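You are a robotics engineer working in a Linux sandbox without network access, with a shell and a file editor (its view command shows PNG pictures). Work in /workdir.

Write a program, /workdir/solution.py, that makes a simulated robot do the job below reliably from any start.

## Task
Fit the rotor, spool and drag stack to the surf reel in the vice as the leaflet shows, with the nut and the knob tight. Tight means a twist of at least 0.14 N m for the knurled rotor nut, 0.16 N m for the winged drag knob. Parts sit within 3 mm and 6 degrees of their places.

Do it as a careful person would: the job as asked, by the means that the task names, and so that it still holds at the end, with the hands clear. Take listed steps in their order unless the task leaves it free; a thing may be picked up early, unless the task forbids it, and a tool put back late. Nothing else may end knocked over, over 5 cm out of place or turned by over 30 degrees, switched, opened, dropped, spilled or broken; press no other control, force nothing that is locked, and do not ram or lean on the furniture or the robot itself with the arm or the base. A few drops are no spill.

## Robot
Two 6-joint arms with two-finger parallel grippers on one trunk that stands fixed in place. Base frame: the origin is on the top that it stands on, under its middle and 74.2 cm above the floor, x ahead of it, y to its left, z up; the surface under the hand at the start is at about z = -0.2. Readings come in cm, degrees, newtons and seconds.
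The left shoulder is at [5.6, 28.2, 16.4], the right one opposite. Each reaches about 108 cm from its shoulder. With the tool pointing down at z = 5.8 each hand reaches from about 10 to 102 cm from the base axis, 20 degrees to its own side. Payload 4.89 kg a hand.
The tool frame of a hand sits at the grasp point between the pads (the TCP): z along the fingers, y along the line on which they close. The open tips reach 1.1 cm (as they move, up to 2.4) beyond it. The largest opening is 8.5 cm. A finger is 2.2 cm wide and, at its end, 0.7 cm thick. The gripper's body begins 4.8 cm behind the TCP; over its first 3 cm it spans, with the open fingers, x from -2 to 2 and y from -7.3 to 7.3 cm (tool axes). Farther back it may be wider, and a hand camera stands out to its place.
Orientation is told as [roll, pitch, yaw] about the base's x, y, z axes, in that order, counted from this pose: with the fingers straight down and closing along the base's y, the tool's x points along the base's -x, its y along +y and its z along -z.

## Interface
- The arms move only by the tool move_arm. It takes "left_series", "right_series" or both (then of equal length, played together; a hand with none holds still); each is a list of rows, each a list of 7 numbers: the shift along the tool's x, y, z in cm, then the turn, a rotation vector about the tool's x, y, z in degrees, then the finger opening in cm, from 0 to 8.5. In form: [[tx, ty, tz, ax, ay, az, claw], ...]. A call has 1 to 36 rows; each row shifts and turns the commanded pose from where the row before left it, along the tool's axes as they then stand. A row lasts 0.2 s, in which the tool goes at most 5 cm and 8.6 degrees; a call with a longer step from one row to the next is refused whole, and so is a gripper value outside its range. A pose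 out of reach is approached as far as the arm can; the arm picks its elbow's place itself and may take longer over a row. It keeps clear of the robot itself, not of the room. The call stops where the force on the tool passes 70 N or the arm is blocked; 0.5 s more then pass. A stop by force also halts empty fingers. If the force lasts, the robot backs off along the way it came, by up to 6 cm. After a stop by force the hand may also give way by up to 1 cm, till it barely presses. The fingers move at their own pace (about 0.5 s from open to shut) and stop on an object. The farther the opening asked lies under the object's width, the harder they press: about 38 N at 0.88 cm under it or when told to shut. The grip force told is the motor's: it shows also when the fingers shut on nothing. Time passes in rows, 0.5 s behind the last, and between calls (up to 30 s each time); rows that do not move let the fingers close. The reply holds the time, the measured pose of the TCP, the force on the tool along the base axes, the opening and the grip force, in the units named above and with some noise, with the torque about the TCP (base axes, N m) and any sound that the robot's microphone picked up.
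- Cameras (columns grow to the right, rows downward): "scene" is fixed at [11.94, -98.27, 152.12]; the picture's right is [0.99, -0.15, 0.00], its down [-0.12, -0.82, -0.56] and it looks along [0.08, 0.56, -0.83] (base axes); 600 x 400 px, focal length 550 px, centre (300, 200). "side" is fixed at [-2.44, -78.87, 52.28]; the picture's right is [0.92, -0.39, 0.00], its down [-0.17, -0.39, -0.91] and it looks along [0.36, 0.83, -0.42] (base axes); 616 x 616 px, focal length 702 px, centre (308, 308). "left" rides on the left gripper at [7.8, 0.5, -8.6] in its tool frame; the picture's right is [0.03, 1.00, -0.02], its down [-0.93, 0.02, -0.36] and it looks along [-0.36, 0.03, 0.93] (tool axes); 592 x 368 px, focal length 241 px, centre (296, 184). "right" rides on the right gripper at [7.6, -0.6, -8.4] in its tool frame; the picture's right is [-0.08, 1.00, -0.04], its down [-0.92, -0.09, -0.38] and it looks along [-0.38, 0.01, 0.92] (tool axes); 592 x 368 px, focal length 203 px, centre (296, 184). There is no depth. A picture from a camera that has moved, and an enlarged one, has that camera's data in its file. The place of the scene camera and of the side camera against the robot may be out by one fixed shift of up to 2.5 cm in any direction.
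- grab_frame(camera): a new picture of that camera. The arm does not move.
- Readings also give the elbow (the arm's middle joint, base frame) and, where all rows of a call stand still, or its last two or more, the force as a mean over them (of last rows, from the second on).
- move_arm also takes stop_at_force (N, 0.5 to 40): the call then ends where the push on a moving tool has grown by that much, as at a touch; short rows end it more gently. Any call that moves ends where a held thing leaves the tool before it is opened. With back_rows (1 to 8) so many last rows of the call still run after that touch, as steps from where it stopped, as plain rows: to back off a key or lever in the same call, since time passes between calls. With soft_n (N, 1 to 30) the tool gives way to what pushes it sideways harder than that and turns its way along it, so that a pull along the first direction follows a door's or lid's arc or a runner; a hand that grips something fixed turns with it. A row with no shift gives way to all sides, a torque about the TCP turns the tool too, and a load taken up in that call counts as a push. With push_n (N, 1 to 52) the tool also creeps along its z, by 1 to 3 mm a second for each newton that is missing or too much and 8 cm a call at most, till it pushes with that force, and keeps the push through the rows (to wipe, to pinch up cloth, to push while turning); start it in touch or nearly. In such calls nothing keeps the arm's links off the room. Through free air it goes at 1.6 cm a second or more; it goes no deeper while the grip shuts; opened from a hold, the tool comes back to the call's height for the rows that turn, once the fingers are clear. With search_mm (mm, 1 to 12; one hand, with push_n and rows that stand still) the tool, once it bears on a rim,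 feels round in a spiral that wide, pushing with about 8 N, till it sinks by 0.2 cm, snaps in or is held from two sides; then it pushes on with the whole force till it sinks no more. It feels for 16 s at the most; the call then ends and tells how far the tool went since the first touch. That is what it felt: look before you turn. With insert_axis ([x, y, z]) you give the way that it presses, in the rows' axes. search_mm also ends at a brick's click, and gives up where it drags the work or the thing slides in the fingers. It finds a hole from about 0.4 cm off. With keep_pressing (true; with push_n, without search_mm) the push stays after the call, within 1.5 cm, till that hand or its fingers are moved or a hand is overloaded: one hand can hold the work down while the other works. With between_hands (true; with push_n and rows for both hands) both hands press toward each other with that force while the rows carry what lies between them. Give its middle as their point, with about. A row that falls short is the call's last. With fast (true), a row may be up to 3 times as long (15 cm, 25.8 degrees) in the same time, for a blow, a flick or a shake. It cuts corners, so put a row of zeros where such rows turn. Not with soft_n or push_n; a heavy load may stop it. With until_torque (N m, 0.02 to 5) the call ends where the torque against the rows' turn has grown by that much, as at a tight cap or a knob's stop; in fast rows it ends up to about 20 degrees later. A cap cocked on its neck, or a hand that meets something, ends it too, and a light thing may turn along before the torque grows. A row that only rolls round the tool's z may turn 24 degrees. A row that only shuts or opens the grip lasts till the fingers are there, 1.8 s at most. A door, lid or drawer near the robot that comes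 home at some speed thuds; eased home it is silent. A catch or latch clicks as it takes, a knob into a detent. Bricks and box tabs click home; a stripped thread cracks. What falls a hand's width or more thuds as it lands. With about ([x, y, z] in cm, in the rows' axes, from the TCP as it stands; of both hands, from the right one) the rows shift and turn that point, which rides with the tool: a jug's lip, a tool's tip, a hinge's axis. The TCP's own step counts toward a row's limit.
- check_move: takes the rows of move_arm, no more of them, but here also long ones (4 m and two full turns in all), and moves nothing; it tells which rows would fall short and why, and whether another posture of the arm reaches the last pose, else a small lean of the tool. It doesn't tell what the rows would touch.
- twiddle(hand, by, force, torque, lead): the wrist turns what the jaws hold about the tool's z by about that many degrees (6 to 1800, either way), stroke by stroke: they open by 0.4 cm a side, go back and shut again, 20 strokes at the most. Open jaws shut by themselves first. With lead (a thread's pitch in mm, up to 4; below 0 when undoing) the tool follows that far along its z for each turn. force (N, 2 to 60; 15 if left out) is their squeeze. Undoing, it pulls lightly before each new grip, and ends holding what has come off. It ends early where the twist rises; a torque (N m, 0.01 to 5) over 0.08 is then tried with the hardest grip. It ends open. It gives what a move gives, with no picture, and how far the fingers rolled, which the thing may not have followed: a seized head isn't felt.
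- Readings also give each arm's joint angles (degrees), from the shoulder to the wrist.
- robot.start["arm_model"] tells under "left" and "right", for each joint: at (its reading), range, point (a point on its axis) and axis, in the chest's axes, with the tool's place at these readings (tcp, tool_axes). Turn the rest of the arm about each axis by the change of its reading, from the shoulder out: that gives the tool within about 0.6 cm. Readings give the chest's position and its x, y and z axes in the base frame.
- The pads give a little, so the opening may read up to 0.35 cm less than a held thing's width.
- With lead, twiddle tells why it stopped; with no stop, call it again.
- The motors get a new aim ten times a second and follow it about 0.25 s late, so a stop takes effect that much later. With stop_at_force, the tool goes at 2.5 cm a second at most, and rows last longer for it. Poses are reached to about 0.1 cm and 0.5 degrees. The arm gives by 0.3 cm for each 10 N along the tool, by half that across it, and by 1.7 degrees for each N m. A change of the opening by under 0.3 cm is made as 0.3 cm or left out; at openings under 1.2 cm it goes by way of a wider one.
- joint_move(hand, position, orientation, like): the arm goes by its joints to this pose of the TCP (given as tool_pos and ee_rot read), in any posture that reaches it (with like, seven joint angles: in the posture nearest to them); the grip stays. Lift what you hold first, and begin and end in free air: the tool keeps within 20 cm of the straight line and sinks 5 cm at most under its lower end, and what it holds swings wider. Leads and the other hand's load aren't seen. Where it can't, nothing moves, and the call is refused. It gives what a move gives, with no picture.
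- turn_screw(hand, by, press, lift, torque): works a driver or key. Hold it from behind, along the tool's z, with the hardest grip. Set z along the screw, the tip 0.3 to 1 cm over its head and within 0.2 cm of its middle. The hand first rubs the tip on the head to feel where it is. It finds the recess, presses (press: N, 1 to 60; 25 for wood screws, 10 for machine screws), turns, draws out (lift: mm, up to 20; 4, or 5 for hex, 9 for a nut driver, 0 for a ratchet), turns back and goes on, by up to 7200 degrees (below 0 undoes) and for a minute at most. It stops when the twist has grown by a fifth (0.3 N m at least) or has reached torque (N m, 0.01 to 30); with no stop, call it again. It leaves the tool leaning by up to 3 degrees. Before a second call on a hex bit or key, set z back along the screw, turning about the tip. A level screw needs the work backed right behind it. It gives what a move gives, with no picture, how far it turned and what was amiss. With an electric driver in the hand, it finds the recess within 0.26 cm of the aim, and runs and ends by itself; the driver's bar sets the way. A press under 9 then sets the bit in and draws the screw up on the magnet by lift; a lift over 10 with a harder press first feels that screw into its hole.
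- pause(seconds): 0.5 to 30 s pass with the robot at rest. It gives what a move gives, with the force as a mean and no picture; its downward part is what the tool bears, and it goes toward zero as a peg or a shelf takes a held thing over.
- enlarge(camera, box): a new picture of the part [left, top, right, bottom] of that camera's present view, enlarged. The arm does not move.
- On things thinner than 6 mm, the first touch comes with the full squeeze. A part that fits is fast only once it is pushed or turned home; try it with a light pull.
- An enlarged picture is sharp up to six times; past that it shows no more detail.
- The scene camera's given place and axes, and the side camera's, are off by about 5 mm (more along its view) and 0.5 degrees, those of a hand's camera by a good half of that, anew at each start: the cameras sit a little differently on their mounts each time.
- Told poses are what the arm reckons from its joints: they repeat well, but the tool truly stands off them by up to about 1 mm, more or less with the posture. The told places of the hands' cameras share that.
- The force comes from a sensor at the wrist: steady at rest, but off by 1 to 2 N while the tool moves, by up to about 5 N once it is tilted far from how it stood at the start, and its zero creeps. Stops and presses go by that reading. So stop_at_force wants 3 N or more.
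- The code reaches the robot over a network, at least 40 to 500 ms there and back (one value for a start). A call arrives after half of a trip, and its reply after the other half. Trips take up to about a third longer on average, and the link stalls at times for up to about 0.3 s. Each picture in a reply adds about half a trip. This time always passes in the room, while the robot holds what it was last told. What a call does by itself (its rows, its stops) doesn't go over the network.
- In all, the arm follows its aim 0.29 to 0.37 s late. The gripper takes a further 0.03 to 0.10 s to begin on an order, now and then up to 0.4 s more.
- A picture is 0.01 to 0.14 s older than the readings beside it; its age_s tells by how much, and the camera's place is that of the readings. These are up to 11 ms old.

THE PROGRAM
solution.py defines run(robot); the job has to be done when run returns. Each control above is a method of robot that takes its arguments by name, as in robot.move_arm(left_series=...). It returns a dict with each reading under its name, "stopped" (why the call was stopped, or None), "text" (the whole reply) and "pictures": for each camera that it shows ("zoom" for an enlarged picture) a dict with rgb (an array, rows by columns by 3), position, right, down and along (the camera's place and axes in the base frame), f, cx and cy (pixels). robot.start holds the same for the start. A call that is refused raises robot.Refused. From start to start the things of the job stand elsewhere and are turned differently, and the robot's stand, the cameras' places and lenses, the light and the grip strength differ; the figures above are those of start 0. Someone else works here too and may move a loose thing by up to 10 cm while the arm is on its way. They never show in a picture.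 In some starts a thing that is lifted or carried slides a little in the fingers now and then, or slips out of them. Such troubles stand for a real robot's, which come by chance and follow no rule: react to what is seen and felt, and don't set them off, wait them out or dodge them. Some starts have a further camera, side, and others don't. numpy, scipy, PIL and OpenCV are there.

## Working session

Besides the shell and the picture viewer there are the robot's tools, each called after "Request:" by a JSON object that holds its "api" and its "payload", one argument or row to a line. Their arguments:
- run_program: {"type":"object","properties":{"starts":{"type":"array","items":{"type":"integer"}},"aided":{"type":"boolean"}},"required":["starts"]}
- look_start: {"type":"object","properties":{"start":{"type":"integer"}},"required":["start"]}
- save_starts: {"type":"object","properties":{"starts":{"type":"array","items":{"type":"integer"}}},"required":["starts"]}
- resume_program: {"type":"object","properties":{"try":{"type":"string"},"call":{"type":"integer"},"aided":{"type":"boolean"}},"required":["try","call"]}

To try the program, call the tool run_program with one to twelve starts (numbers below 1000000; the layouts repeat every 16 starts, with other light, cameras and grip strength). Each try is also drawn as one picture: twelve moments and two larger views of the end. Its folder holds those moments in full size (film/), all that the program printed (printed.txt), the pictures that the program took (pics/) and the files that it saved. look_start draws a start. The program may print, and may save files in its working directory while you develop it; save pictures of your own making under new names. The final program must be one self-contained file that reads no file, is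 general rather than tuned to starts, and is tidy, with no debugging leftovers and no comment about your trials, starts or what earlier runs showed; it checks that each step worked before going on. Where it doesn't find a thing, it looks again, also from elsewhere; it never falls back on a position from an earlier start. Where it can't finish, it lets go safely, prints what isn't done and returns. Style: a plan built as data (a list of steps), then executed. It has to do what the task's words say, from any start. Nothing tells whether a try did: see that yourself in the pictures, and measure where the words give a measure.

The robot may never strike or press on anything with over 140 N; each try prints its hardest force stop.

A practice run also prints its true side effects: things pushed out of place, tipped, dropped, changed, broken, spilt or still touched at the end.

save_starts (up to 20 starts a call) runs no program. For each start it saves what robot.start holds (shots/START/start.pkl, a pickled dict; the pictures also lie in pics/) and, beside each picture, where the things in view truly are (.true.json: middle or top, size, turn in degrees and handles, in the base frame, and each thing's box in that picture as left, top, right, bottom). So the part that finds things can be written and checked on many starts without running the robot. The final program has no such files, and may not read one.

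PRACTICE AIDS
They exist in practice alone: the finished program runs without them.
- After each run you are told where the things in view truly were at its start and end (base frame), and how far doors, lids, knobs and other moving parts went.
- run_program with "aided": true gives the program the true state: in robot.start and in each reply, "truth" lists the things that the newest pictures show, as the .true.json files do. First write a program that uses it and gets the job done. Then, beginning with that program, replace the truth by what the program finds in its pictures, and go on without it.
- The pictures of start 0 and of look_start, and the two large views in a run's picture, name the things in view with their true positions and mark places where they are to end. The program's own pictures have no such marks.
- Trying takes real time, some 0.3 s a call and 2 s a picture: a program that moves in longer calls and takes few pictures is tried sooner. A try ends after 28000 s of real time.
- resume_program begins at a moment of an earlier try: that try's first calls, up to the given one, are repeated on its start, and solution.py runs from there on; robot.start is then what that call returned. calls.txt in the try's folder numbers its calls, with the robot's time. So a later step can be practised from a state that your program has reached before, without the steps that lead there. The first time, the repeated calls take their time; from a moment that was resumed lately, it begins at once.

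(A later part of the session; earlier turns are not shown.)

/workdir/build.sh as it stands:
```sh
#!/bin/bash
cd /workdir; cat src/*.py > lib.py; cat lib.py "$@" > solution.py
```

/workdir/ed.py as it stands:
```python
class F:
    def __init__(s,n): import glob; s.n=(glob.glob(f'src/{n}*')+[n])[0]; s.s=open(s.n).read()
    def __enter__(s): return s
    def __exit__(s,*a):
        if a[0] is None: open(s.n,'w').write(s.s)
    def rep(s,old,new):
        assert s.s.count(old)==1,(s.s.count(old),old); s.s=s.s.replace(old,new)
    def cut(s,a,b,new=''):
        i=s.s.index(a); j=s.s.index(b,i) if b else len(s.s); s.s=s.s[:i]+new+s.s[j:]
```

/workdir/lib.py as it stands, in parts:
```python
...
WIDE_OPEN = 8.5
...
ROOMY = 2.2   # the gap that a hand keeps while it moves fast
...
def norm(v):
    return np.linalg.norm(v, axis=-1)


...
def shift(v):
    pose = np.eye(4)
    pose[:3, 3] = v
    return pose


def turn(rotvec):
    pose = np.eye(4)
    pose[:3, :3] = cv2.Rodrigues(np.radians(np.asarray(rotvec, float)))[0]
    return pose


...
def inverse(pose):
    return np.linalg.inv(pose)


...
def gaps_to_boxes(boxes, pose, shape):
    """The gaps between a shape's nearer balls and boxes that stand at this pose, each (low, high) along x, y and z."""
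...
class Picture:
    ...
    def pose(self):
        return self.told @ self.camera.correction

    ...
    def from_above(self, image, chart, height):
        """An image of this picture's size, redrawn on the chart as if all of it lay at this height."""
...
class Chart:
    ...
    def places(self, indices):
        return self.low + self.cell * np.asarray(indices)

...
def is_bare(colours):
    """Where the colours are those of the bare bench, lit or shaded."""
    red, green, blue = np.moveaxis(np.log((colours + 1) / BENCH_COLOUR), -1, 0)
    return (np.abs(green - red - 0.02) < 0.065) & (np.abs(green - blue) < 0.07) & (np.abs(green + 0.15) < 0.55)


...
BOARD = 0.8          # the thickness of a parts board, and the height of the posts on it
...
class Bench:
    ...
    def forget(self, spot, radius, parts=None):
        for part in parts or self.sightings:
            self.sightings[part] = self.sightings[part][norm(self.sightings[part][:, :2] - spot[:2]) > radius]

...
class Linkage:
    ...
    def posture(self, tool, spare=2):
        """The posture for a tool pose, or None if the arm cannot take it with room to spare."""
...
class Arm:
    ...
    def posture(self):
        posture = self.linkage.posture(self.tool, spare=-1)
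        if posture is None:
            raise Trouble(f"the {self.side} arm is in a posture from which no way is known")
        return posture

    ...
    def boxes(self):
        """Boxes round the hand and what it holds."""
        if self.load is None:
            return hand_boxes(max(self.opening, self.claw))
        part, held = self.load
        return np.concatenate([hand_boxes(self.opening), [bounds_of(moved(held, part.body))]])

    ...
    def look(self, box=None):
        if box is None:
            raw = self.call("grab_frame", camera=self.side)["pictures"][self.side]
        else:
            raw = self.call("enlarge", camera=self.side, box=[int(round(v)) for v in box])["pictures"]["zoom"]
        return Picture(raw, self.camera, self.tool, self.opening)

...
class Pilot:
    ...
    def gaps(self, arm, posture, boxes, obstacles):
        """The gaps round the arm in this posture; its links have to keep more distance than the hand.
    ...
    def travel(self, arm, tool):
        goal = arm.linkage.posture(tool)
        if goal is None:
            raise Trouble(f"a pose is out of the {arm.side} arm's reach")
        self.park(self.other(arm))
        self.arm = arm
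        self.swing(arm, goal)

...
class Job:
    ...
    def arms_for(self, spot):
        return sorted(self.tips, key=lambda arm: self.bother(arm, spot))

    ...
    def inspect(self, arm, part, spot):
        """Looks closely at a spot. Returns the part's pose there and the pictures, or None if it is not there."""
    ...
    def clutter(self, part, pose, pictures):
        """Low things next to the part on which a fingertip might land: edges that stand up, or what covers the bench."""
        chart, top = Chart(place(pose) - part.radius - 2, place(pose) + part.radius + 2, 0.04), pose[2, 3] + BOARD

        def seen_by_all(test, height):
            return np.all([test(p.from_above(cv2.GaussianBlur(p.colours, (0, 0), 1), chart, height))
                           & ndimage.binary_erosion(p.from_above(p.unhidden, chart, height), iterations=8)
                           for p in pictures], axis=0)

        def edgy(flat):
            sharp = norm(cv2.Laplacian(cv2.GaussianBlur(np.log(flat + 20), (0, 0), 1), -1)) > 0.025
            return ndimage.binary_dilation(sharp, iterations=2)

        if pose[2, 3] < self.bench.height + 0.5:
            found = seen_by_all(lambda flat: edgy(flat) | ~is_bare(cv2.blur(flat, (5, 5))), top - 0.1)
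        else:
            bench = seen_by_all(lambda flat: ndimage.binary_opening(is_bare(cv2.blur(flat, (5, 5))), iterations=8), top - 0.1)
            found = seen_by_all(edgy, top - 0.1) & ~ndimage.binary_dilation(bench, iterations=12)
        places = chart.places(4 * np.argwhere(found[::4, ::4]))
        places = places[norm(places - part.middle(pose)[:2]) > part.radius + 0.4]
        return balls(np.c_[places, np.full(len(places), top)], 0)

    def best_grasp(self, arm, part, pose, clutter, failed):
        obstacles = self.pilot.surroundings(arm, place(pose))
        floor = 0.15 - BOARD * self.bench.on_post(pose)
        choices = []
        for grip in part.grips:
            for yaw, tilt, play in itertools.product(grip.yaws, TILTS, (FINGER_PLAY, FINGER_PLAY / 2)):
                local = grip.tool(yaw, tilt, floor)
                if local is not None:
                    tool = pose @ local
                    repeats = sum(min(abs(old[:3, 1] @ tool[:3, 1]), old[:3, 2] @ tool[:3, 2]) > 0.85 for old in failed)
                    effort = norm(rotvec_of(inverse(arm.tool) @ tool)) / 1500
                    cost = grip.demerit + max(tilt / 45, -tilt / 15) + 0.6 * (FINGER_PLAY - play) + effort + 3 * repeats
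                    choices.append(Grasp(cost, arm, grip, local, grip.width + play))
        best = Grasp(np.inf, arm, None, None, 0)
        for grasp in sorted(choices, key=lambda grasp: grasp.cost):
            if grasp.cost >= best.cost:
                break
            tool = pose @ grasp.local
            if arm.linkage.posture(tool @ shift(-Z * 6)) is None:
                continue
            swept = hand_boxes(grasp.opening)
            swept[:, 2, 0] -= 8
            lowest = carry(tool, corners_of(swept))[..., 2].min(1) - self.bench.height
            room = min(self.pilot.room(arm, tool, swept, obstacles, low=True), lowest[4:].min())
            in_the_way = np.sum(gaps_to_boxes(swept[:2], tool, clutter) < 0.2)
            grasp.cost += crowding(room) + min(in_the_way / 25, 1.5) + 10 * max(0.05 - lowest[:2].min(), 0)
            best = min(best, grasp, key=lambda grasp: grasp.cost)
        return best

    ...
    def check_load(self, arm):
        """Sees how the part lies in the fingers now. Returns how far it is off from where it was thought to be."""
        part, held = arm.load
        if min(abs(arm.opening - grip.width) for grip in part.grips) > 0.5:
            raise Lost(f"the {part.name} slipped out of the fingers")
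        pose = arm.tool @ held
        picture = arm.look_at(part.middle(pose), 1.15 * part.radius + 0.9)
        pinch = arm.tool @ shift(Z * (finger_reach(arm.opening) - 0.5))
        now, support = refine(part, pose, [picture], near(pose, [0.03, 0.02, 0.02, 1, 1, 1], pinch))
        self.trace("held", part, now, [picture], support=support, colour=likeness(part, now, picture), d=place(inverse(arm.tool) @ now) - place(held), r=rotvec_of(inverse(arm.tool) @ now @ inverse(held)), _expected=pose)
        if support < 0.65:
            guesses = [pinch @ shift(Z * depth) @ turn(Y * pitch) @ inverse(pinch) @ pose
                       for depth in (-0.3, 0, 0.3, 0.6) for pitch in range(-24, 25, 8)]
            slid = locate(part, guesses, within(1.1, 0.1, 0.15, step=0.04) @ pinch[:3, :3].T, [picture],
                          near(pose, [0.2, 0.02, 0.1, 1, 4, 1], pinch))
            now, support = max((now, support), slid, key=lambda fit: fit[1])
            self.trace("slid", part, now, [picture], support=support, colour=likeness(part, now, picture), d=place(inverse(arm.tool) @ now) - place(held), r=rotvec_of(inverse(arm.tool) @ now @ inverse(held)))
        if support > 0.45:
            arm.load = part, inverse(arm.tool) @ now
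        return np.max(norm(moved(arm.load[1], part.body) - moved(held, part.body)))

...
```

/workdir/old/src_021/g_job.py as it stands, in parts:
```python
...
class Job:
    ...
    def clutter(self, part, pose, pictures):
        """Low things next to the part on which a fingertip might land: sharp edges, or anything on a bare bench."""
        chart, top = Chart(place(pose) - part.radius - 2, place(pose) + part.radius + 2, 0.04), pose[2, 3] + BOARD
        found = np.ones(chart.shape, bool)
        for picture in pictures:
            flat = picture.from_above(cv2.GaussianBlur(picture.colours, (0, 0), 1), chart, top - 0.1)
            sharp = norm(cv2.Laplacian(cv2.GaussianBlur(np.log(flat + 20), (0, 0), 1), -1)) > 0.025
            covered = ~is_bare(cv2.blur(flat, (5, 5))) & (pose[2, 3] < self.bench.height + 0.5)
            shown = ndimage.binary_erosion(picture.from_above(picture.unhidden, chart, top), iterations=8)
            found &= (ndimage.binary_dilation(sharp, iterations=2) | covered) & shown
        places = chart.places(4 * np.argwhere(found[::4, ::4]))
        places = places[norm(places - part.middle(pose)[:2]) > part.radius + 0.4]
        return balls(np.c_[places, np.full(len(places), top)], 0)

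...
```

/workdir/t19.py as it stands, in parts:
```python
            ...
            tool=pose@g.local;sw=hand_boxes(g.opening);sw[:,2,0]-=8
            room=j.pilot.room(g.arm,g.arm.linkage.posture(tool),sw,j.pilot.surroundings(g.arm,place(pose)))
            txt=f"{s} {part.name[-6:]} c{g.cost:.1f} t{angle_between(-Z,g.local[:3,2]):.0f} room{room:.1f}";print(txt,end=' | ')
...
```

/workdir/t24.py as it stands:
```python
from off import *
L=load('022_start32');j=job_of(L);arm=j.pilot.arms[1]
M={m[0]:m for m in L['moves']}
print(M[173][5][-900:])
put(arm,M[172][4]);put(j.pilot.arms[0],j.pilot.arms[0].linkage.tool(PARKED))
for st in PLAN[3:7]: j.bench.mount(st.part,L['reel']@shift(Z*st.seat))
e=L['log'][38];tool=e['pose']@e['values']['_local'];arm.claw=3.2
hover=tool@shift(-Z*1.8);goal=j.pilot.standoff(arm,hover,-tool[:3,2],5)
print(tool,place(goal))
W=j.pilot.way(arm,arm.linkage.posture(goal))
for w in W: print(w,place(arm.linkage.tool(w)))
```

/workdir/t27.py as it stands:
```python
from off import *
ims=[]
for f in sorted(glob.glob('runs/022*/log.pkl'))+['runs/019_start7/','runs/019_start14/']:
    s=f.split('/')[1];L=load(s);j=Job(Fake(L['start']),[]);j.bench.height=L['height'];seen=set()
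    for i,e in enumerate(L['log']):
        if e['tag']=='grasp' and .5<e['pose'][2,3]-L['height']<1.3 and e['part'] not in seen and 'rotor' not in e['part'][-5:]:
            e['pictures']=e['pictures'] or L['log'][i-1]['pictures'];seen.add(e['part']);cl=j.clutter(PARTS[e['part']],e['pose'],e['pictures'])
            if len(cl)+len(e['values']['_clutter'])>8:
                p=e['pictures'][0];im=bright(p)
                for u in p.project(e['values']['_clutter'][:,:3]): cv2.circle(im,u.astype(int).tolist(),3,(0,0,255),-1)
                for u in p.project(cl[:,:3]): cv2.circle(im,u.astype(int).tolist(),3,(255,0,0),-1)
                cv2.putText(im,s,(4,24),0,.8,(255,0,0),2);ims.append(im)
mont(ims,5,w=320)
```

View /workdir/m.png

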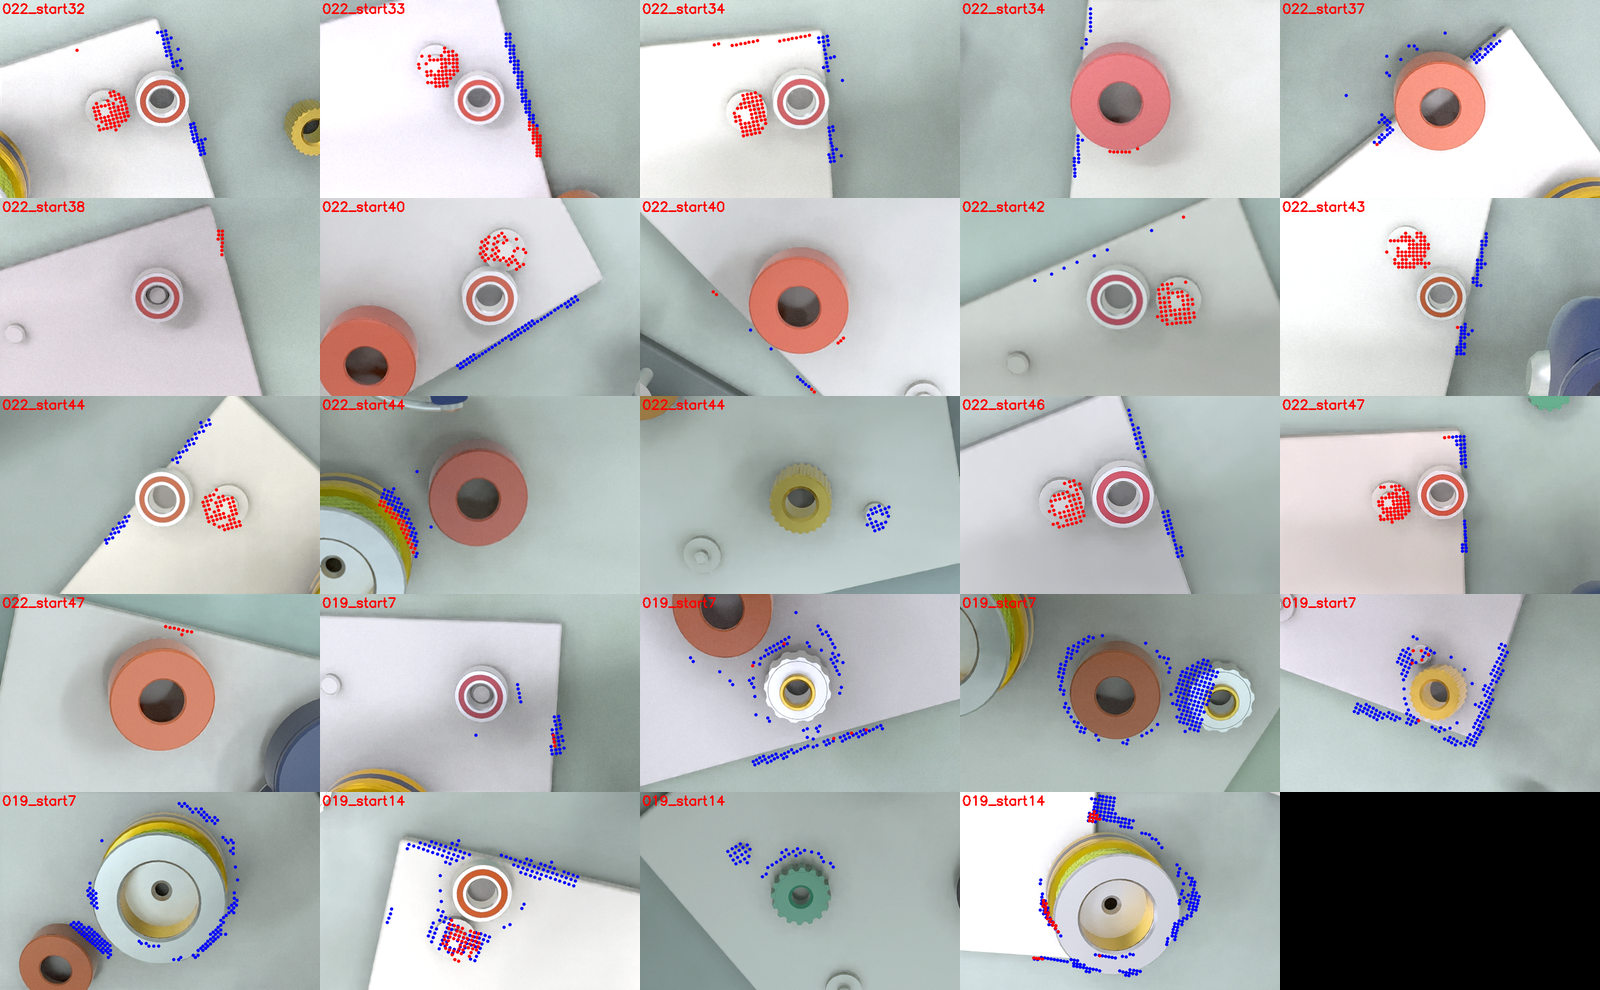

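```bash
cd /workdir && python - <<'EOF'
from ed import F
with F('g') as f:
    f.cut("        def seen_by_all","        places = chart.places(4",'''        found = np.ones(chart.shape, bool)
        for picture in pictures:
            flat = picture.from_above(cv2.GaussianBlur(picture.colours, (0, 0), 1), chart, top - 0.1)
            sharp = norm(cv2.Laplacian(cv2.GaussianBlur(np.log(flat + 20), (0, 0), 1), -1)) > 0.025
            sharp, bare = ndimage.binary_dilation(sharp, iterations=2), is_bare(cv2.blur(flat, (5, 5)))
            brink = np.all([ndimage.binary_dilation(ndimage.binary_erosion(side, iterations=12, border_value=1), iterations=26)
                            for side in (bare, ~bare)], axis=0)
            found &= ndimage.binary_erosion(picture.from_above(picture.unhidden, chart, top), iterations=8)
            found &= sharp | ~bare if pose[2, 3] < self.bench.height + 0.5 else sharp & ~brink
''')
    f.rep("pose[2, 3] + BOARD\n\n","pose[2, 3] + BOARD\n")
    f.rep("in_the_way = np.sum(gaps_to_boxes(swept[:2], tool, clutter) < 0.2)","in_the_way = np.sum(np.clip(1 - gaps_to_boxes(swept[:2], tool, clutter) / 0.6, 0, 1))")
    f.rep('''            guesses = [pinch @ shift(Z * depth) @ turn(Y * pitch) @ inverse(pinch) @ pose
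                       for depth in (-0.3, 0, 0.3, 0.6) for pitch in range(-24, 25, 8)]''','''            guesses = [pinch @ shift(Z * depth) @ turn([roll, pitch, 0]) @ inverse(pinch) @ pose
                       for depth in (-0.3, 0, 0.3, 0.6) for roll in (-3, 0, 3) for pitch in range(-24, 25, 8)]''')
    f.rep("[0.2, 0.02, 0.1, 1, 4, 1]","[0.2, 0.02, 0.1, 2, 4, 1]")
EOF
./build.sh x_trace.py; python t27.py; sed -i 's/j.pilot.room(g.arm,g.arm.linkage.posture(tool),sw,j.pilot.surroundings(g.arm,place(pose)))/j.pilot.room(g.arm,tool,sw,j.pilot.surroundings(g.arm,place(pose)),True)/' t19.py; time python t24.py | tail -5
```

```text
 [ 0.    0.    0.    1.  ]] [20.23 -8.8   5.3 ]
[ 62.03   3.91 110.5    8.17 -19.21 -12.92] [22.4   0.52 18.54]
[ 62.03   0.69 103.03   8.17 -19.21 -12.92] [22.4   0.52 25.54]
[  59.81  -13.16  160.1   -55.17  -21.9  -165.45] [20.23 -8.8  20.3 ]
[  59.81   52.16  161.73  -55.17  -21.9  -165.45] [20.23 -8.8   5.3 ]
real	0m6.941s
user	0m7.013s
sys	0m0.153s
```

View /workdir/m.png

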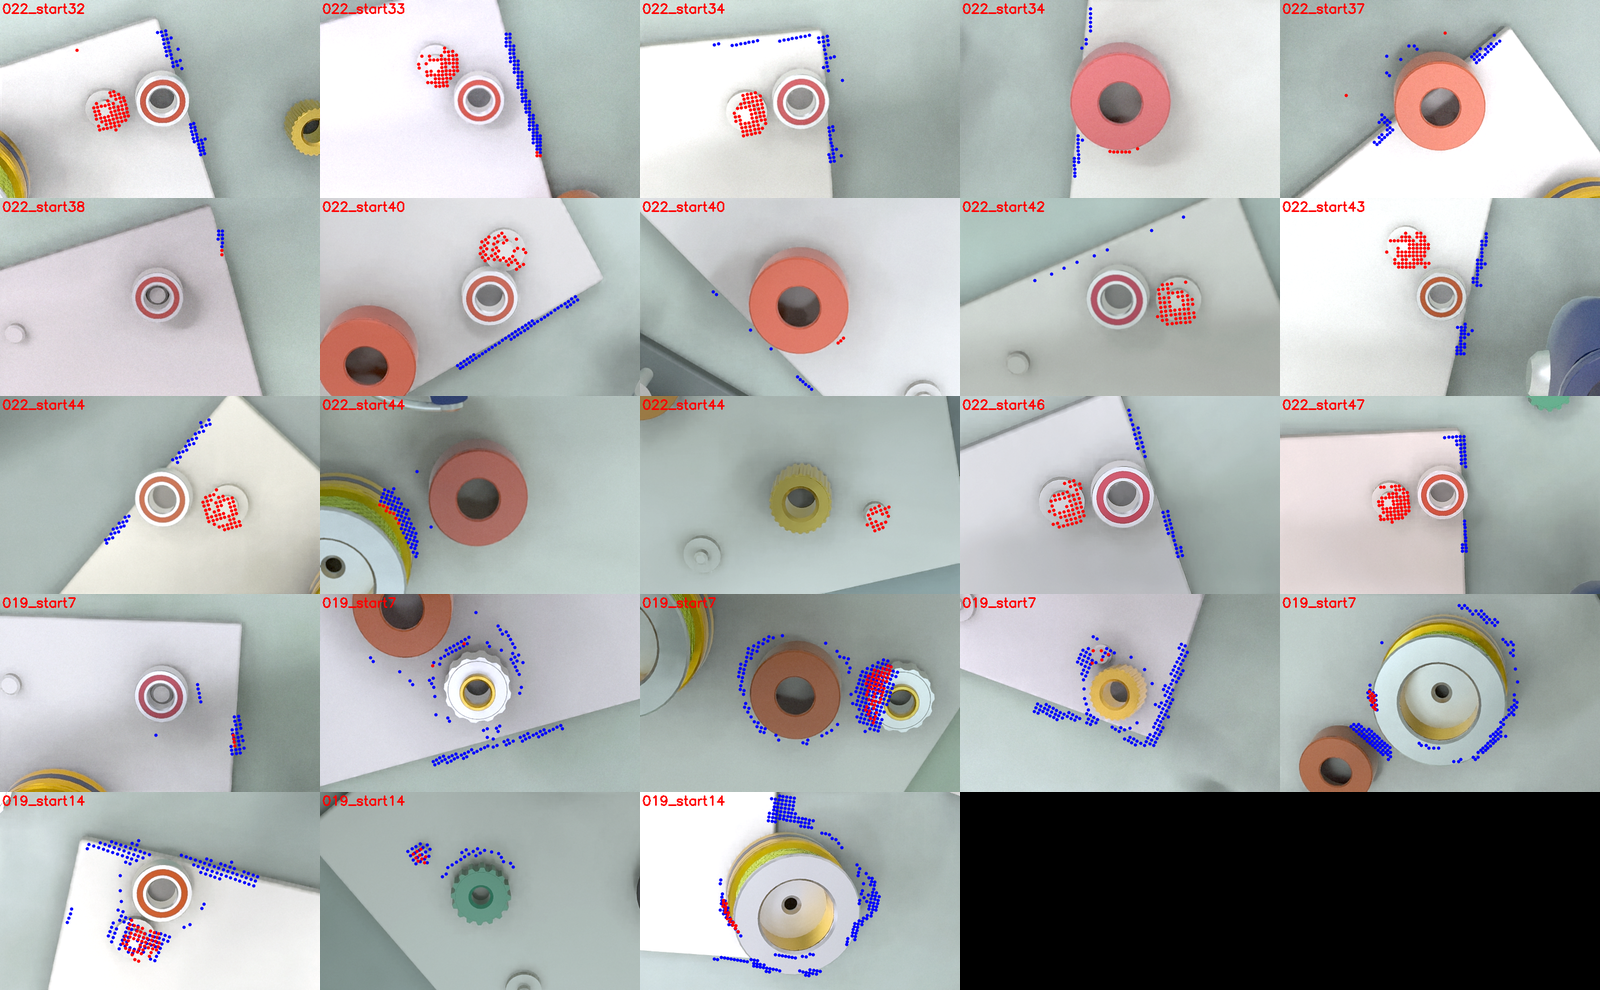

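```bash
cd /workdir && python - <<'EOF'
from ed import F
with F('f') as f:
    f.cut("        return max(poses, key=lambda pose: min(self.room","    def look_down",'''        gaps = [self.gaps(arm, arm.linkage.posture(pose), arm.boxes(), obstacles) for pose in poses]
        return poses[np.argmin(np.sum(np.minimum(np.subtract(gaps, ROOMY), 0) ** 2, axis=1))]

''')
with F('g') as f:
    f.cut("            arm = next((arm for arm in self.arms_for(spot) if","            self.bench.forget(spot, 1.6",'''            for arm in self.arms_for(spot):
                with contextlib.suppress(Trouble):
                    if found := self.inspect(arm, part, spot):
                        return found
                    break
''')
with F('f') as f:
    f.rep('''                arm.claw = WIDE_OPEN
                self.travel(arm, tool)
                return [arm.look(), arm.look(np.r_[arm.lens.size / 4, arm.lens.size * 3 / 4])]''','''                with contextlib.suppress(Trouble):
                    arm.claw = WIDE_OPEN
                    self.travel(arm, tool)
                    return [arm.look(), arm.look(np.r_[arm.lens.size / 4, arm.lens.size * 3 / 4])]''')
EOF
./build.sh x_trace.py; python -c "import solution"
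cat > ov.sh <<'EOF'
#!/bin/bash
# overview of a run: ./ov.sh 023
for d in runs/$1_*; do echo "== ${d#runs/} $(grep -c '^Done' $d/printed.txt)/20"; grep -E "^(Trying|Could|[A-Za-z]*Error)|NOTE|STOP" $d/printed.txt | tr -s ' ' | cut -c1-150 | uniq -c | sed 's/^ *1 //'; done
EOF
chmod +x ov.sh
```

```text
(no output)
```

Request:
{"api": "run_program", "payload": {
  "starts": [32,33,37,38,39,40,46,51,57,61],
  "aided": true
}}

```text
start 32: the program ran to its end; ended at 989 s after 501 calls; force stops 0; side effects: none; picture: runs/023_start32/film.png
truly, at the start (base frame, cm): pinion bearing middle [23.6, -10.8, 0.5], turned -33.0 degrees; roller clutch middle [33.2, -3.6, 0.1], turned -152.0 degrees; clutch hood middle [37.7, -36.6, 0.2], turned -1.0 degrees; surf reel rotor middle [39.2, -17.2, 3.0], turned 160.0 degrees; click wheel middle [43.8, 10.5, -0.3], turned 13.0 degrees; surf reel spool middle [25.3, -20.1, 2.3], turned -43.0 degrees; carbon drag disc middle [29.8, 13.8, 1.0], turned -92.0 degrees; steel drag disc middle [28.2, 20.2, 1.0], turned 109.0 degrees; carbon drag disc middle [35.1, 21.8, 1.0], turned -87.0 degrees; bronze drag disc middle [26.7, 26.8, 1.0], turned 98.0 degrees; carbon drag disc middle [36.6, 15.3, 1.0], turned 118.0 degrees; pressure plate middle [33.6, 28.4, 1.2], turned -63.0 degrees; knurled rotor nut middle [26.6, -4.6, 0.0], turned 18.0 degrees; winged drag knob middle [36.9, 38.9, 0.4], turned -111.0 degrees; leaflet middle [60.1, 1.0, 12.6], turned -81.0 degrees; white parts board middle [31.6, -20.3, 0.1], turned -85.0 degrees
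truly, at the end (base frame, cm): pinion bearing middle [28.8, -0.4, 8.3], turned -27.0 degrees; roller clutch middle [28.8, -0.4, 9.5], turned -175.0 degrees; clutch hood middle [28.7, -0.4, 9.2], turned 46.0 degrees; surf reel rotor middle [29.6, -0.3, 11.5], turned -82.0 degrees; click wheel middle [28.8, -0.4, 12.5], turned 50.0 degrees; surf reel spool middle [28.8, -0.4, 12.9], turned 133.0 degrees; carbon drag disc middle [28.8, -0.4, 13.4], turned -20.0 degrees; steel drag disc middle [28.8, -0.4, 13.5], turned 130.0 degrees; carbon drag disc middle [28.8, -0.4, 13.7], turned -96.0 degrees; bronze drag disc middle [28.8, -0.4, 13.8], turned -112.0 degrees; carbon drag disc middle [35.5, 8.1, -0.6], turned 127.0 degrees; pressure plate middle [33.6, 28.4, 1.2], turned -63.0 degrees; knurled rotor nut middle [28.8, -0.4, 11.4], turned 2.0 degrees; winged drag knob middle [36.9, 38.9, 0.4], turned -111.0 degrees; white parts board middle [28.6, 20.3, 0.3], turned -77.0 degrees; leaflet middle [60.1, 1.0, 12.6], turned -81.0 degrees

start 33: the program ran to its end; ended at 1179 s after 655 calls; force stops 0; side effects: none; picture: runs/023_start33/film.png
truly, at the start (base frame, cm): pinion bearing middle [28.6, -11.8, 0.7], turned 169.0 degrees; roller clutch middle [23.0, -36.3, 0.3], turned 136.0 degrees; clutch hood middle [35.4, -7.0, 0.9], turned -9.0 degrees; surf reel rotor middle [23.7, 3.4, 2.4], turned -34.0 degrees; click wheel middle [13.4, -7.9, -0.1], turned 175.0 degrees; surf reel spool middle [46.2, -25.3, 2.4], turned -121.0 degrees; carbon drag disc middle [36.6, 16.6, 1.2], turned 124.0 degrees; steel drag disc middle [41.3, 25.1, 1.2], turned 79.0 degrees; carbon drag disc middle [43.3, 18.6, 1.2], turned -77.0 degrees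; bronze drag disc middle [34.7, 23.1, 1.2], turned 114.0 degrees; carbon drag disc middle [32.7, 29.5, 1.2], turned -50.0 degrees; pressure plate middle [39.4, 31.5, 1.4], turned 94.0 degrees; knurled rotor nut middle [49.5, -6.9, 0.2], turned -120.0 degrees; winged drag knob middle [6.5, 21.1, 0.6], turned 138.0 degrees; leaflet middle [62.0, -0.8, 12.7], turned -84.0 degrees; white parts board middle [36.1, -19.2, 0.3], turned -75.0 degrees
truly, at the end (base frame, cm): pinion bearing middle [31.5, 0.1, 8.5], turned 162.0 degrees; roller clutch middle [31.5, 0.0, 9.7], turned 157.0 degrees; clutch hood middle [31.5, 0.0, 9.4], turned -80.0 degrees; surf reel rotor middle [32.3, 0.2, 11.7], turned -81.0 degrees; click wheel middle [31.5, 0.0, 12.7], turned 159.0 degrees; surf reel spool middle [31.5, 0.0, 13.1], turned -128.0 degrees; carbon drag disc middle [31.4, 0.0, 14.1], turned 133.0 degrees; steel drag disc middle [31.5, 0.0, 13.7], turned 35.0 degrees; carbon drag disc middle [31.5, 0.0, 13.8], turned -69.0 degrees; bronze drag disc middle [31.5, 0.0, 14.0], turned 118.0 degrees; carbon drag disc middle [31.5, 0.0, 13.5], turned -29.0 degrees; pressure plate middle [31.4, 0.0, 14.5], turned -46.0 degrees; knurled rotor nut middle [31.5, 0.0, 11.6], turned -156.0 degrees; winged drag knob middle [31.5, 0.0, 16.0], turned 153.0 degrees

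start 37: the program ran to its end; ended at 1288 s after 714 calls; force stops 0; side effects: none; picture: runs/023_start37/film.png
truly, at the start (base frame, cm): pinion bearing middle [22.6, 14.8, 1.5], turned -94.0 degrees; roller clutch middle [44.6, -9.4, 0.7], turned 143.0 degrees; clutch hood middle [38.8, -0.9, 1.6], turned 152.0 degrees; surf reel rotor middle [9.4, 20.8, 2.8], turned 60.0 degrees; click wheel middle [15.0, 30.9, 0.3], turned -125.0 degrees; surf reel spool middle [28.5, -1.5, 2.9], turned -120.0 degrees; carbon drag disc middle [39.0, 41.7, 1.6], turned -83.0 degrees; steel drag disc middle [37.6, 48.3, 1.6], turned 96.0 degrees; carbon drag disc middle [30.8, 46.9, 1.6], turned -79.0 degrees; bronze drag disc middle [32.0, 40.4, 1.6], turned -60.0 degrees; carbon drag disc middle [29.6, 53.5, 1.6], turned 92.0 degrees; pressure plate middle [36.4, 54.9, 1.8], turned 106.0 degrees; knurled rotor nut middle [28.9, 60.9, 0.6], turned 130.0 degrees; winged drag knob middle [21.7, 23.7, 1.1], turned 164.0 degrees; leaflet middle [54.2, 24.0, 13.2], turned -91.0 degrees; white parts board middle [29.4, 6.5, 0.7], turned -94.0 degrees
truly, at the end (base frame, cm): pinion bearing middle [27.8, 25.3, 8.9], turned -91.0 degrees; roller clutch middle [27.9, 25.3, 10.1], turned 164.0 degrees; clutch hood middle [27.8, 25.4, 9.8], turned 149.0 degrees; surf reel rotor middle [28.6, 25.3, 12.1], turned -91.0 degrees; click wheel middle [27.8, 25.3, 13.1], turned -114.0 degrees; surf reel spool middle [27.9, 25.3, 13.5], turned -66.0 degrees; carbon drag disc middle [27.8, 25.3, 14.3], turned -80.0 degrees; steel drag disc middle [27.9, 25.3, 14.1], turned 115.0 degrees; carbon drag disc middle [27.8, 25.3, 14.0], turned -84.0 degrees; bronze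 drag disc middle [27.9, 25.3, 14.4], turned -64.0 degrees; carbon drag disc middle [27.8, 25.3, 14.6], turned 100.0 degrees; pressure plate middle [27.8, 25.3, 15.0], turned 171.0 degrees; knurled rotor nut middle [27.8, 25.3, 12.0], turned 92.0 degrees; winged drag knob middle [27.8, 25.3, 16.5], turned 169.0 degrees

start 38: the program ran to its end; ended at 1195 s after 641 calls; force stops 0; side effects: none; picture: runs/023_start38/film.png
truly, at the start (base frame, cm): pinion bearing middle [26.6, -20.2, 1.5], turned -73.0 degrees; roller clutch middle [15.0, -27.5, 0.7], turned 71.0 degrees; clutch hood middle [24.3, -2.1, 0.8], turned -133.0 degrees; surf reel rotor middle [39.8, -13.4, 3.6], turned 110.0 degrees; click wheel middle [35.4, 8.0, 0.3], turned 60.0 degrees; surf reel spool middle [48.1, -23.3, 2.5], turned 41.0 degrees; carbon drag disc middle [24.3, 13.2, 1.6], turned -103.0 degrees; steel drag disc middle [30.6, 20.6, 1.6], turned -66.0 degrees; carbon drag disc middle [23.6, 20.0, 1.6], turned -83.0 degrees; bronze drag disc middle [31.2, 14.0, 1.6], turned -87.0 degrees; carbon drag disc middle [23.0, 26.6, 1.6], turned -73.0 degrees; pressure plate middle [30.0, 27.3, 1.8], turned 112.0 degrees; knurled rotor nut middle [25.1, 33.0, 0.6], turned 167.0 degrees; winged drag knob middle [8.9, 20.3, 1.0], turned -143.0 degrees; leaflet middle [57.3, 7.2, 13.1], turned -83.0 degrees; white parts board middle [24.0, 20.0, 0.8], turned -85.0 degrees
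truly, at the end (base frame, cm): pinion bearing middle [29.0, -2.3, 8.9], turned -77.0 degrees; roller clutch middle [29.0, -2.3, 10.1], turned 94.0 degrees; clutch hood middle [29.0, -2.3, 9.8], turned -138.0 degrees; surf reel rotor middle [29.8, -2.2, 12.1], turned -81.0 degrees; click wheel middle [29.0, -2.4, 13.1], turned -21.0 degrees; surf reel spool middle [29.0, -2.3, 13.5], turned -113.0 degrees; carbon drag disc middle [29.0, -2.3, 14.5], turned -74.0 degrees; steel drag disc middle [29.0, -2.3, 14.1], turned -54.0 degrees; carbon drag disc middle [29.0, -2.3, 13.9], turned -145.0 degrees; bronze drag disc middle [29.0, -2.3, 14.4], turned -62.0 degrees; carbon drag disc middle [29.0, -2.3, 14.2], turned -79.0 degrees; pressure plate middle [29.0, -2.3, 14.9], turned 167.0 degrees; knurled rotor nut middle [29.0, -2.3, 12.0], turned 140.0 degrees; winged drag knob middle [8.9, 20.3, 1.0], turned -143.0 degrees

start 39: the program ran to its end; ended at 1207 s after 644 calls; force stops 0; side effects: none; picture: runs/023_start39/film.png
truly, at the start (base frame, cm): pinion bearing middle [21.6, -4.5, 1.5], turned -104.0 degrees; roller clutch middle [27.3, -22.3, 1.5], turned 163.0 degrees; clutch hood middle [26.5, -17.9, 1.7], turned 68.0 degrees; surf reel rotor middle [39.2, -13.1, 3.4], turned 36.0 degrees; click wheel middle [15.3, 7.2, 0.3], turned 41.0 degrees; surf reel spool middle [27.4, -10.8, 2.9], turned 134.0 degrees; carbon drag disc middle [42.7, 18.3, 1.6], turned 103.0 degrees; steel drag disc middle [33.7, 30.4, 1.6], turned 89.0 degrees; carbon drag disc middle [35.9, 17.1, 1.6], turned 88.0 degrees; bronze drag disc middle [41.6, 24.9, 1.6], turned -54.0 degrees; carbon drag disc middle [34.7, 23.8, 1.6], turned 120.0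 degrees; pressure plate middle [40.5, 31.5, 1.8], turned -90.0 degrees; knurled rotor nut middle [27.9, 14.6, 1.4], turned 84.0 degrees; winged drag knob middle [7.6, 15.8, 1.1], turned 166.0 degrees; leaflet middle [59.7, 3.1, 13.2], turned -82.0 degrees; white parts board middle [35.0, 23.8, 0.9], turned -81.0 degrees
truly, at the end (base frame, cm): pinion bearing middle [29.7, 1.0, 8.9], turned -96.0 degrees; roller clutch middle [29.7, 1.0, 10.1], turned 168.0 degrees; clutch hood middle [29.6, 1.0, 9.9], turned 49.0 degrees; surf reel rotor middle [30.4, 1.1, 12.1], turned -85.0 degrees; click wheel middle [29.7, 0.9, 13.1], turned 77.0 degrees; surf reel spool middle [29.7, 1.0, 13.6], turned 130.0 degrees; carbon drag disc middle [29.7, 1.0, 14.6], turned -129.0 degrees; steel drag disc middle [29.7, 1.0, 14.1], turned 133.0 degrees; carbon drag disc middle [29.7, 0.9, 14.0], turned -131.0 degrees; bronze drag disc middle [29.7, 1.0, 14.4], turned -50.0 degrees; carbon drag disc middle [29.7, 1.0, 14.3], turned 168.0 degrees; pressure plate middle [29.7, 1.0, 15.0], turned 11.0 degrees; knurled rotor nut middle [29.7, 1.0, 12.0], turned 120.0 degrees; winged drag knob middle [29.7, 1.0, 16.5], turned 177.0 degrees

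start 40: the program ran to its end; ended at 1286 s after 692 calls; force stops 0; side effects: none; picture: runs/023_start40/film.png
truly, at the start (base frame, cm): pinion bearing middle [33.7, -6.4, 0.7], turned 53.0 degrees; roller clutch middle [13.9, -0.7, 0.3], turned 101.0 degrees; clutch hood middle [39.0, -7.2, 1.2], turned -157.0 degrees; surf reel rotor middle [16.8, -19.3, 2.4], turned -152.0 degrees; click wheel middle [35.8, 7.4, 0.4], turned -15.0 degrees; surf reel spool middle [29.4, -26.8, 2.2], turned 14.0 degrees; carbon drag disc middle [30.2, 13.8, 1.2], turned -65.0 degrees; steel drag disc middle [29.5, 20.4, 1.2], turned -62.0 degrees; carbon drag disc middle [37.1, 14.5, 1.2], turned 103.0 degrees; bronze drag disc middle [36.6, 21.1, 1.2], turned -81.0 degrees; carbon drag disc middle [28.9, 27.2, 1.2], turned -90.0 degrees; pressure plate middle [35.8, 27.8, 1.4], turned -110.0 degrees; knurled rotor nut middle [24.2, 0.5, 0.2], turned -137.0 degrees; winged drag knob middle [22.3, 41.0, 0.6], turned -124.0 degrees; leaflet middle [60.3, 3.5, 12.8], turned -77.0 degrees; white parts board middle [29.9, 20.5, 0.5], turned -84.0 degrees
truly, at the end (base frame, cm): pinion bearing middle [28.9, 0.8, 8.5], turned -52.0 degrees; roller clutch middle [29.0, 0.9, 9.7], turned 98.0 degrees; clutch hood middle [29.0, 0.9, 9.4], turned -178.0 degrees; surf reel rotor middle [29.7, 0.9, 11.7], turned -81.0 degrees; click wheel middle [28.9, 0.8, 12.7], turned -19.0 degrees; surf reel spool middle [29.0, 0.8, 13.1], turned 101.0 degrees; carbon drag disc middle [28.9, 0.9, 14.2], turned 50.0 degrees; bronze drag disc middle [28.9, 0.8, 14.0], turned -90.0 degrees; carbon drag disc middle [29.0, 0.8, 13.9], turned -84.0 degrees; pressure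 plate middle [29.0, 0.8, 14.5], turned 37.0 degrees; knurled rotor nut middle [28.9, 0.8, 11.6], turned -170.0 degrees; winged drag knob middle [28.9, 0.8, 16.1], turned -119.0 degrees

start 46: the program ran to its end; ended at 1510 s after 715 calls; force stops 0; side effects: none; picture: runs/023_start46/film.png
truly, at the start (base frame, cm): pinion bearing middle [20.5, -10.2, 0.4], turned 25.0 degrees; roller clutch middle [12.9, -8.7, 0.0], turned 22.0 degrees; clutch hood middle [41.5, -14.5, 0.1], turned 12.0 degrees; surf reel rotor middle [2.9, -19.7, 2.1], turned -83.0 degrees; click wheel middle [29.1, 25.1, 0.4], turned 25.0 degrees; surf reel spool middle [40.3, -25.0, 2.0], turned 132.0 degrees; carbon drag disc middle [36.1, 14.8, 0.9], turned -71.0 degrees; steel drag disc middle [42.3, 22.2, 0.9], turned -74.0 degrees; carbon drag disc middle [35.4, 21.5, 0.9], turned -81.0 degrees; bronze drag disc middle [43.0, 15.5, 0.9], turned -93.0 degrees; carbon drag disc middle [34.7, 28.2, 0.9], turned 99.0 degrees; pressure plate middle [41.8, 28.8, 1.1], turned -70.0 degrees; knurled rotor nut middle [16.4, 4.7, -0.1], turned 176.0 degrees; winged drag knob middle [23.6, 2.2, 0.4], turned 171.0 degrees; leaflet middle [57.4, 1.7, 12.5], turned -93.0 degrees; white parts board middle [35.7, 21.5, 0.2], turned -85.0 degrees
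truly, at the end (base frame, cm): pinion bearing middle [27.3, -0.6, 8.2], turned 22.0 degrees; roller clutch middle [27.4, -0.6, 9.4], turned 37.0 degrees; clutch hood middle [27.3, -0.6, 9.1], turned 138.0 degrees; surf reel rotor middle [28.1, -0.7, 11.4], turned -96.0 degrees; click wheel middle [27.4, -0.6, 12.4], turned -87.0 degrees; surf reel spool middle [27.4, -0.6, 12.8], turned 121.0 degrees; carbon drag disc middle [27.4, -0.6, 13.3], turned -74.0 degrees; steel drag disc middle [27.4, -0.6, 13.4], turned -180.0 degrees; carbon drag disc middle [27.4, -0.6, 13.9], turned -53.0 degrees; bronze drag disc middle [27.4, -0.6, 13.7], turned -98.0 degrees; carbon drag disc middle [27.4, -0.6, 13.6], turned 95.0 degrees; pressure plate middle [27.4, -0.6, 14.3], turned 144.0 degrees; knurled rotor nut middle [27.3, -0.6, 11.3], turned -122.0 degrees; winged drag knob middle [27.5, 4.2, 0.4], turned -121.0 degrees; white parts board middle [35.8, 21.5, 0.2], turned -85.0 degrees; white parts board middle [28.4, -19.3, 0.0], turned -84.0 degrees

start 51: the program ran to its end; ended at 1256 s after 650 calls; force stops 0; side effects: none; picture: runs/023_start51/film.png
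truly, at the start (base frame, cm): pinion bearing middle [25.9, -11.1, 0.8], turned -91.0 degrees; roller clutch middle [40.3, -39.0, 0.0], turned -4.0 degrees; clutch hood middle [30.5, -35.4, 0.1], turned -11.0 degrees; surf reel rotor middle [15.0, -20.9, 2.1], turned 0.0 degrees; click wheel middle [47.9, 35.0, -0.4], turned 94.0 degrees; surf reel spool middle [18.8, -1.8, 1.3], turned 171.0 degrees; carbon drag disc middle [32.1, 14.3, 0.9], turned -72.0 degrees; steel drag disc middle [31.6, 20.8, 0.9], turned 86.0 degrees; carbon drag disc middle [38.5, 21.5, 0.9], turned -97.0 degrees; bronze drag disc middle [31.0, 27.6, 0.9], turned 82.0 degrees; carbon drag disc middle [39.2, 14.8, 0.9], turned 99.0 degrees; pressure plate middle [38.0, 28.2, 1.1], turned 86.0 degrees; knurled rotor nut middle [15.9, 5.3, -0.1], turned -37.0 degrees; winged drag knob middle [57.3, 24.6, 0.3], turned -77.0 degrees; leaflet middle [60.6, -8.5, 12.4], turned -80.0 degrees; white parts board middle [33.1, -19.0, 0.0], turned -91.0 degrees
truly, at the end (base frame, cm): pinion bearing middle [31.9, -1.2, 8.2], turned -97.0 degrees; roller clutch middle [31.9, -1.2, 9.4], turned -2.0 degrees; clutch hood middle [31.9, -1.2, 9.1], turned -7.0 degrees; surf reel rotor middle [32.6, -1.2, 11.4], turned -89.0 degrees; click wheel middle [31.9, -1.2, 12.4], turned 77.0 degrees; surf reel spool middle [31.8, -1.2, 12.8], turned -121.0 degrees; carbon drag disc middle [31.8, -1.2, 13.5], turned -54.0 degrees; steel drag disc middle [31.8, -1.2, 13.4], turned 92.0 degrees; carbon drag disc middle [31.8, -1.2, 13.8], turned -64.0 degrees; bronze drag disc middle [31.9, -1.3, 13.7], turned 84.0 degrees; carbon drag disc middle [31.8, -1.2, 13.2], turned 85.0 degrees; pressure plate middle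 [31.8, -1.2, 14.2], turned 88.0 degrees; knurled rotor nut middle [31.8, -1.2, 11.3], turned -70.0 degrees; winged drag knob middle [31.8, -1.2, 15.7], turned -67.0 degrees

start 57: the program ran to its end; ended at 1207 s after 672 calls; force stops 0; side effects: none; picture: runs/023_start57/film.png
truly, at the start (base frame, cm): pinion bearing middle [28.2, 18.9, 0.9], turned -105.0 degrees; roller clutch middle [28.4, 37.2, 0.1], turned -178.0 degrees; clutch hood middle [14.5, 11.6, 0.3], turned 117.0 degrees; surf reel rotor middle [39.0, 5.2, 3.1], turned -175.0 degrees; click wheel middle [39.2, 43.1, -0.3], turned -90.0 degrees; surf reel spool middle [44.0, -3.3, 1.5], turned 157.0 degrees; carbon drag disc middle [40.2, 49.5, 1.0], turned -94.0 degrees; steel drag disc middle [47.0, 47.8, 1.0], turned 71.0 degrees; carbon drag disc middle [41.7, 56.0, 1.0], turned -97.0 degrees; bronze drag disc middle [48.6, 54.3, 1.0], turned 91.0 degrees; carbon drag disc middle [43.4, 62.4, 1.0], turned -99.0 degrees; pressure plate middle [50.2, 60.8, 1.2], turned 78.0 degrees; knurled rotor nut middle [16.0, 32.1, 0.0], turned -101.0 degrees; winged drag knob middle [12.7, 62.9, 0.5], turned -177.0 degrees; white parts board middle [33.2, 9.4, 0.1], turned -105.0 degrees; worn brown gear middle [39.2, -17.1, 0.1], turned -112.0 degrees
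truly, at the end (base frame, cm): pinion bearing middle [34.8, 34.0, 8.4], turned -92.0 degrees; roller clutch middle [34.8, 34.0, 9.5], turned 169.0 degrees; clutch hood middle [34.9, 33.9, 9.3], turned 117.0 degrees; surf reel rotor middle [35.5, 33.8, 11.5], turned -96.0 degrees; click wheel middle [34.8, 34.0, 12.5], turned -48.0 degrees; surf reel spool middle [34.8, 34.0, 13.0], turned -149.0 degrees; carbon drag disc middle [34.8, 34.0, 13.7], turned -99.0 degrees; steel drag disc middle [34.7, 34.0, 13.6], turned 120.0 degrees; carbon drag disc middle [34.8, 34.0, 13.4], turned -72.0 degrees; bronze drag disc middle [34.7, 34.0, 13.9], turned 100.0 degrees; carbon drag disc middle [34.8, 33.9, 14.0], turned -28.0 degrees; pressure plate middle [34.8, 34.0, 14.4], turned 65.0 degrees; knurled rotor nut middle [34.8, 34.0, 11.4], turned -153.0 degrees; winged drag knob middle [34.8, 34.0, 15.9], turned -167.0 degrees

start 61: the program ran to its end; ended at 1260 s after 646 calls; force stops 0; side effects: none; picture: runs/023_start61/film.png
truly, at the start (base frame, cm): pinion bearing middle [24.4, -9.6, 0.7], turned -95.0 degrees; roller clutch middle [46.2, -4.2, 0.4], turned 70.0 degrees; clutch hood middle [29.7, -26.9, 0.8], turned 13.0 degrees; surf reel rotor middle [44.0, -17.6, 2.3], turned -113.0 degrees; click wheel middle [33.8, 12.4, -0.5], turned -158.0 degrees; surf reel spool middle [5.8, -14.8, 1.3], turned 53.0 degrees; carbon drag disc middle [41.0, 19.5, 0.8], turned 98.0 degrees; steel drag disc middle [33.5, 32.6, 0.8], turned -74.0 degrees; carbon drag disc middle [33.8, 26.0, 0.8], turned -100.0 degrees; bronze drag disc middle [33.9, 19.3, 0.8], turned -78.0 degrees; carbon drag disc middle [40.8, 26.2, 0.8], turned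 81.0 degrees; pressure plate middle [40.5, 32.9, 1.0], turned -79.0 degrees; knurled rotor nut middle [50.1, 17.4, -0.2], turned -82.0 degrees; winged drag knob middle [48.2, 9.6, 0.2], turned -125.0 degrees; leaflet middle [62.3, 0.5, 12.4], turned -97.0 degrees; white parts board middle [34.1, 26.0, 0.1], turned -88.0 degrees
truly, at the end (base frame, cm): pinion bearing middle [32.5, 2.7, 8.1], turned -99.0 degrees; roller clutch middle [32.5, 2.7, 9.3], turned 68.0 degrees; clutch hood middle [32.5, 2.7, 9.0], turned -19.0 degrees; surf reel rotor middle [33.2, 2.6, 11.3], turned -99.0 degrees; click wheel middle [32.5, 2.7, 12.3], turned -86.0 degrees; surf reel spool middle [32.5, 2.7, 12.7], turned 6.0 degrees; carbon drag disc middle [32.5, 2.7, 13.2], turned -76.0 degrees; steel drag disc middle [32.4, 2.7, 13.3], turned -155.0 degrees; carbon drag disc middle [32.5, 2.7, 13.5], turned -43.0 degrees; bronze drag disc middle [32.4, 2.7, 13.6], turned -65.0 degrees; carbon drag disc middle [32.5, 2.7, 13.8], turned 146.0 degrees; pressure plate middle [32.5, 2.7, 14.1], turned 126.0 degrees; knurled rotor nut middle [32.5, 2.7, 11.2], turned -35.0 degrees; winged drag knob middle [32.5, 2.7, 15.7], turned -108.0 degrees
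```

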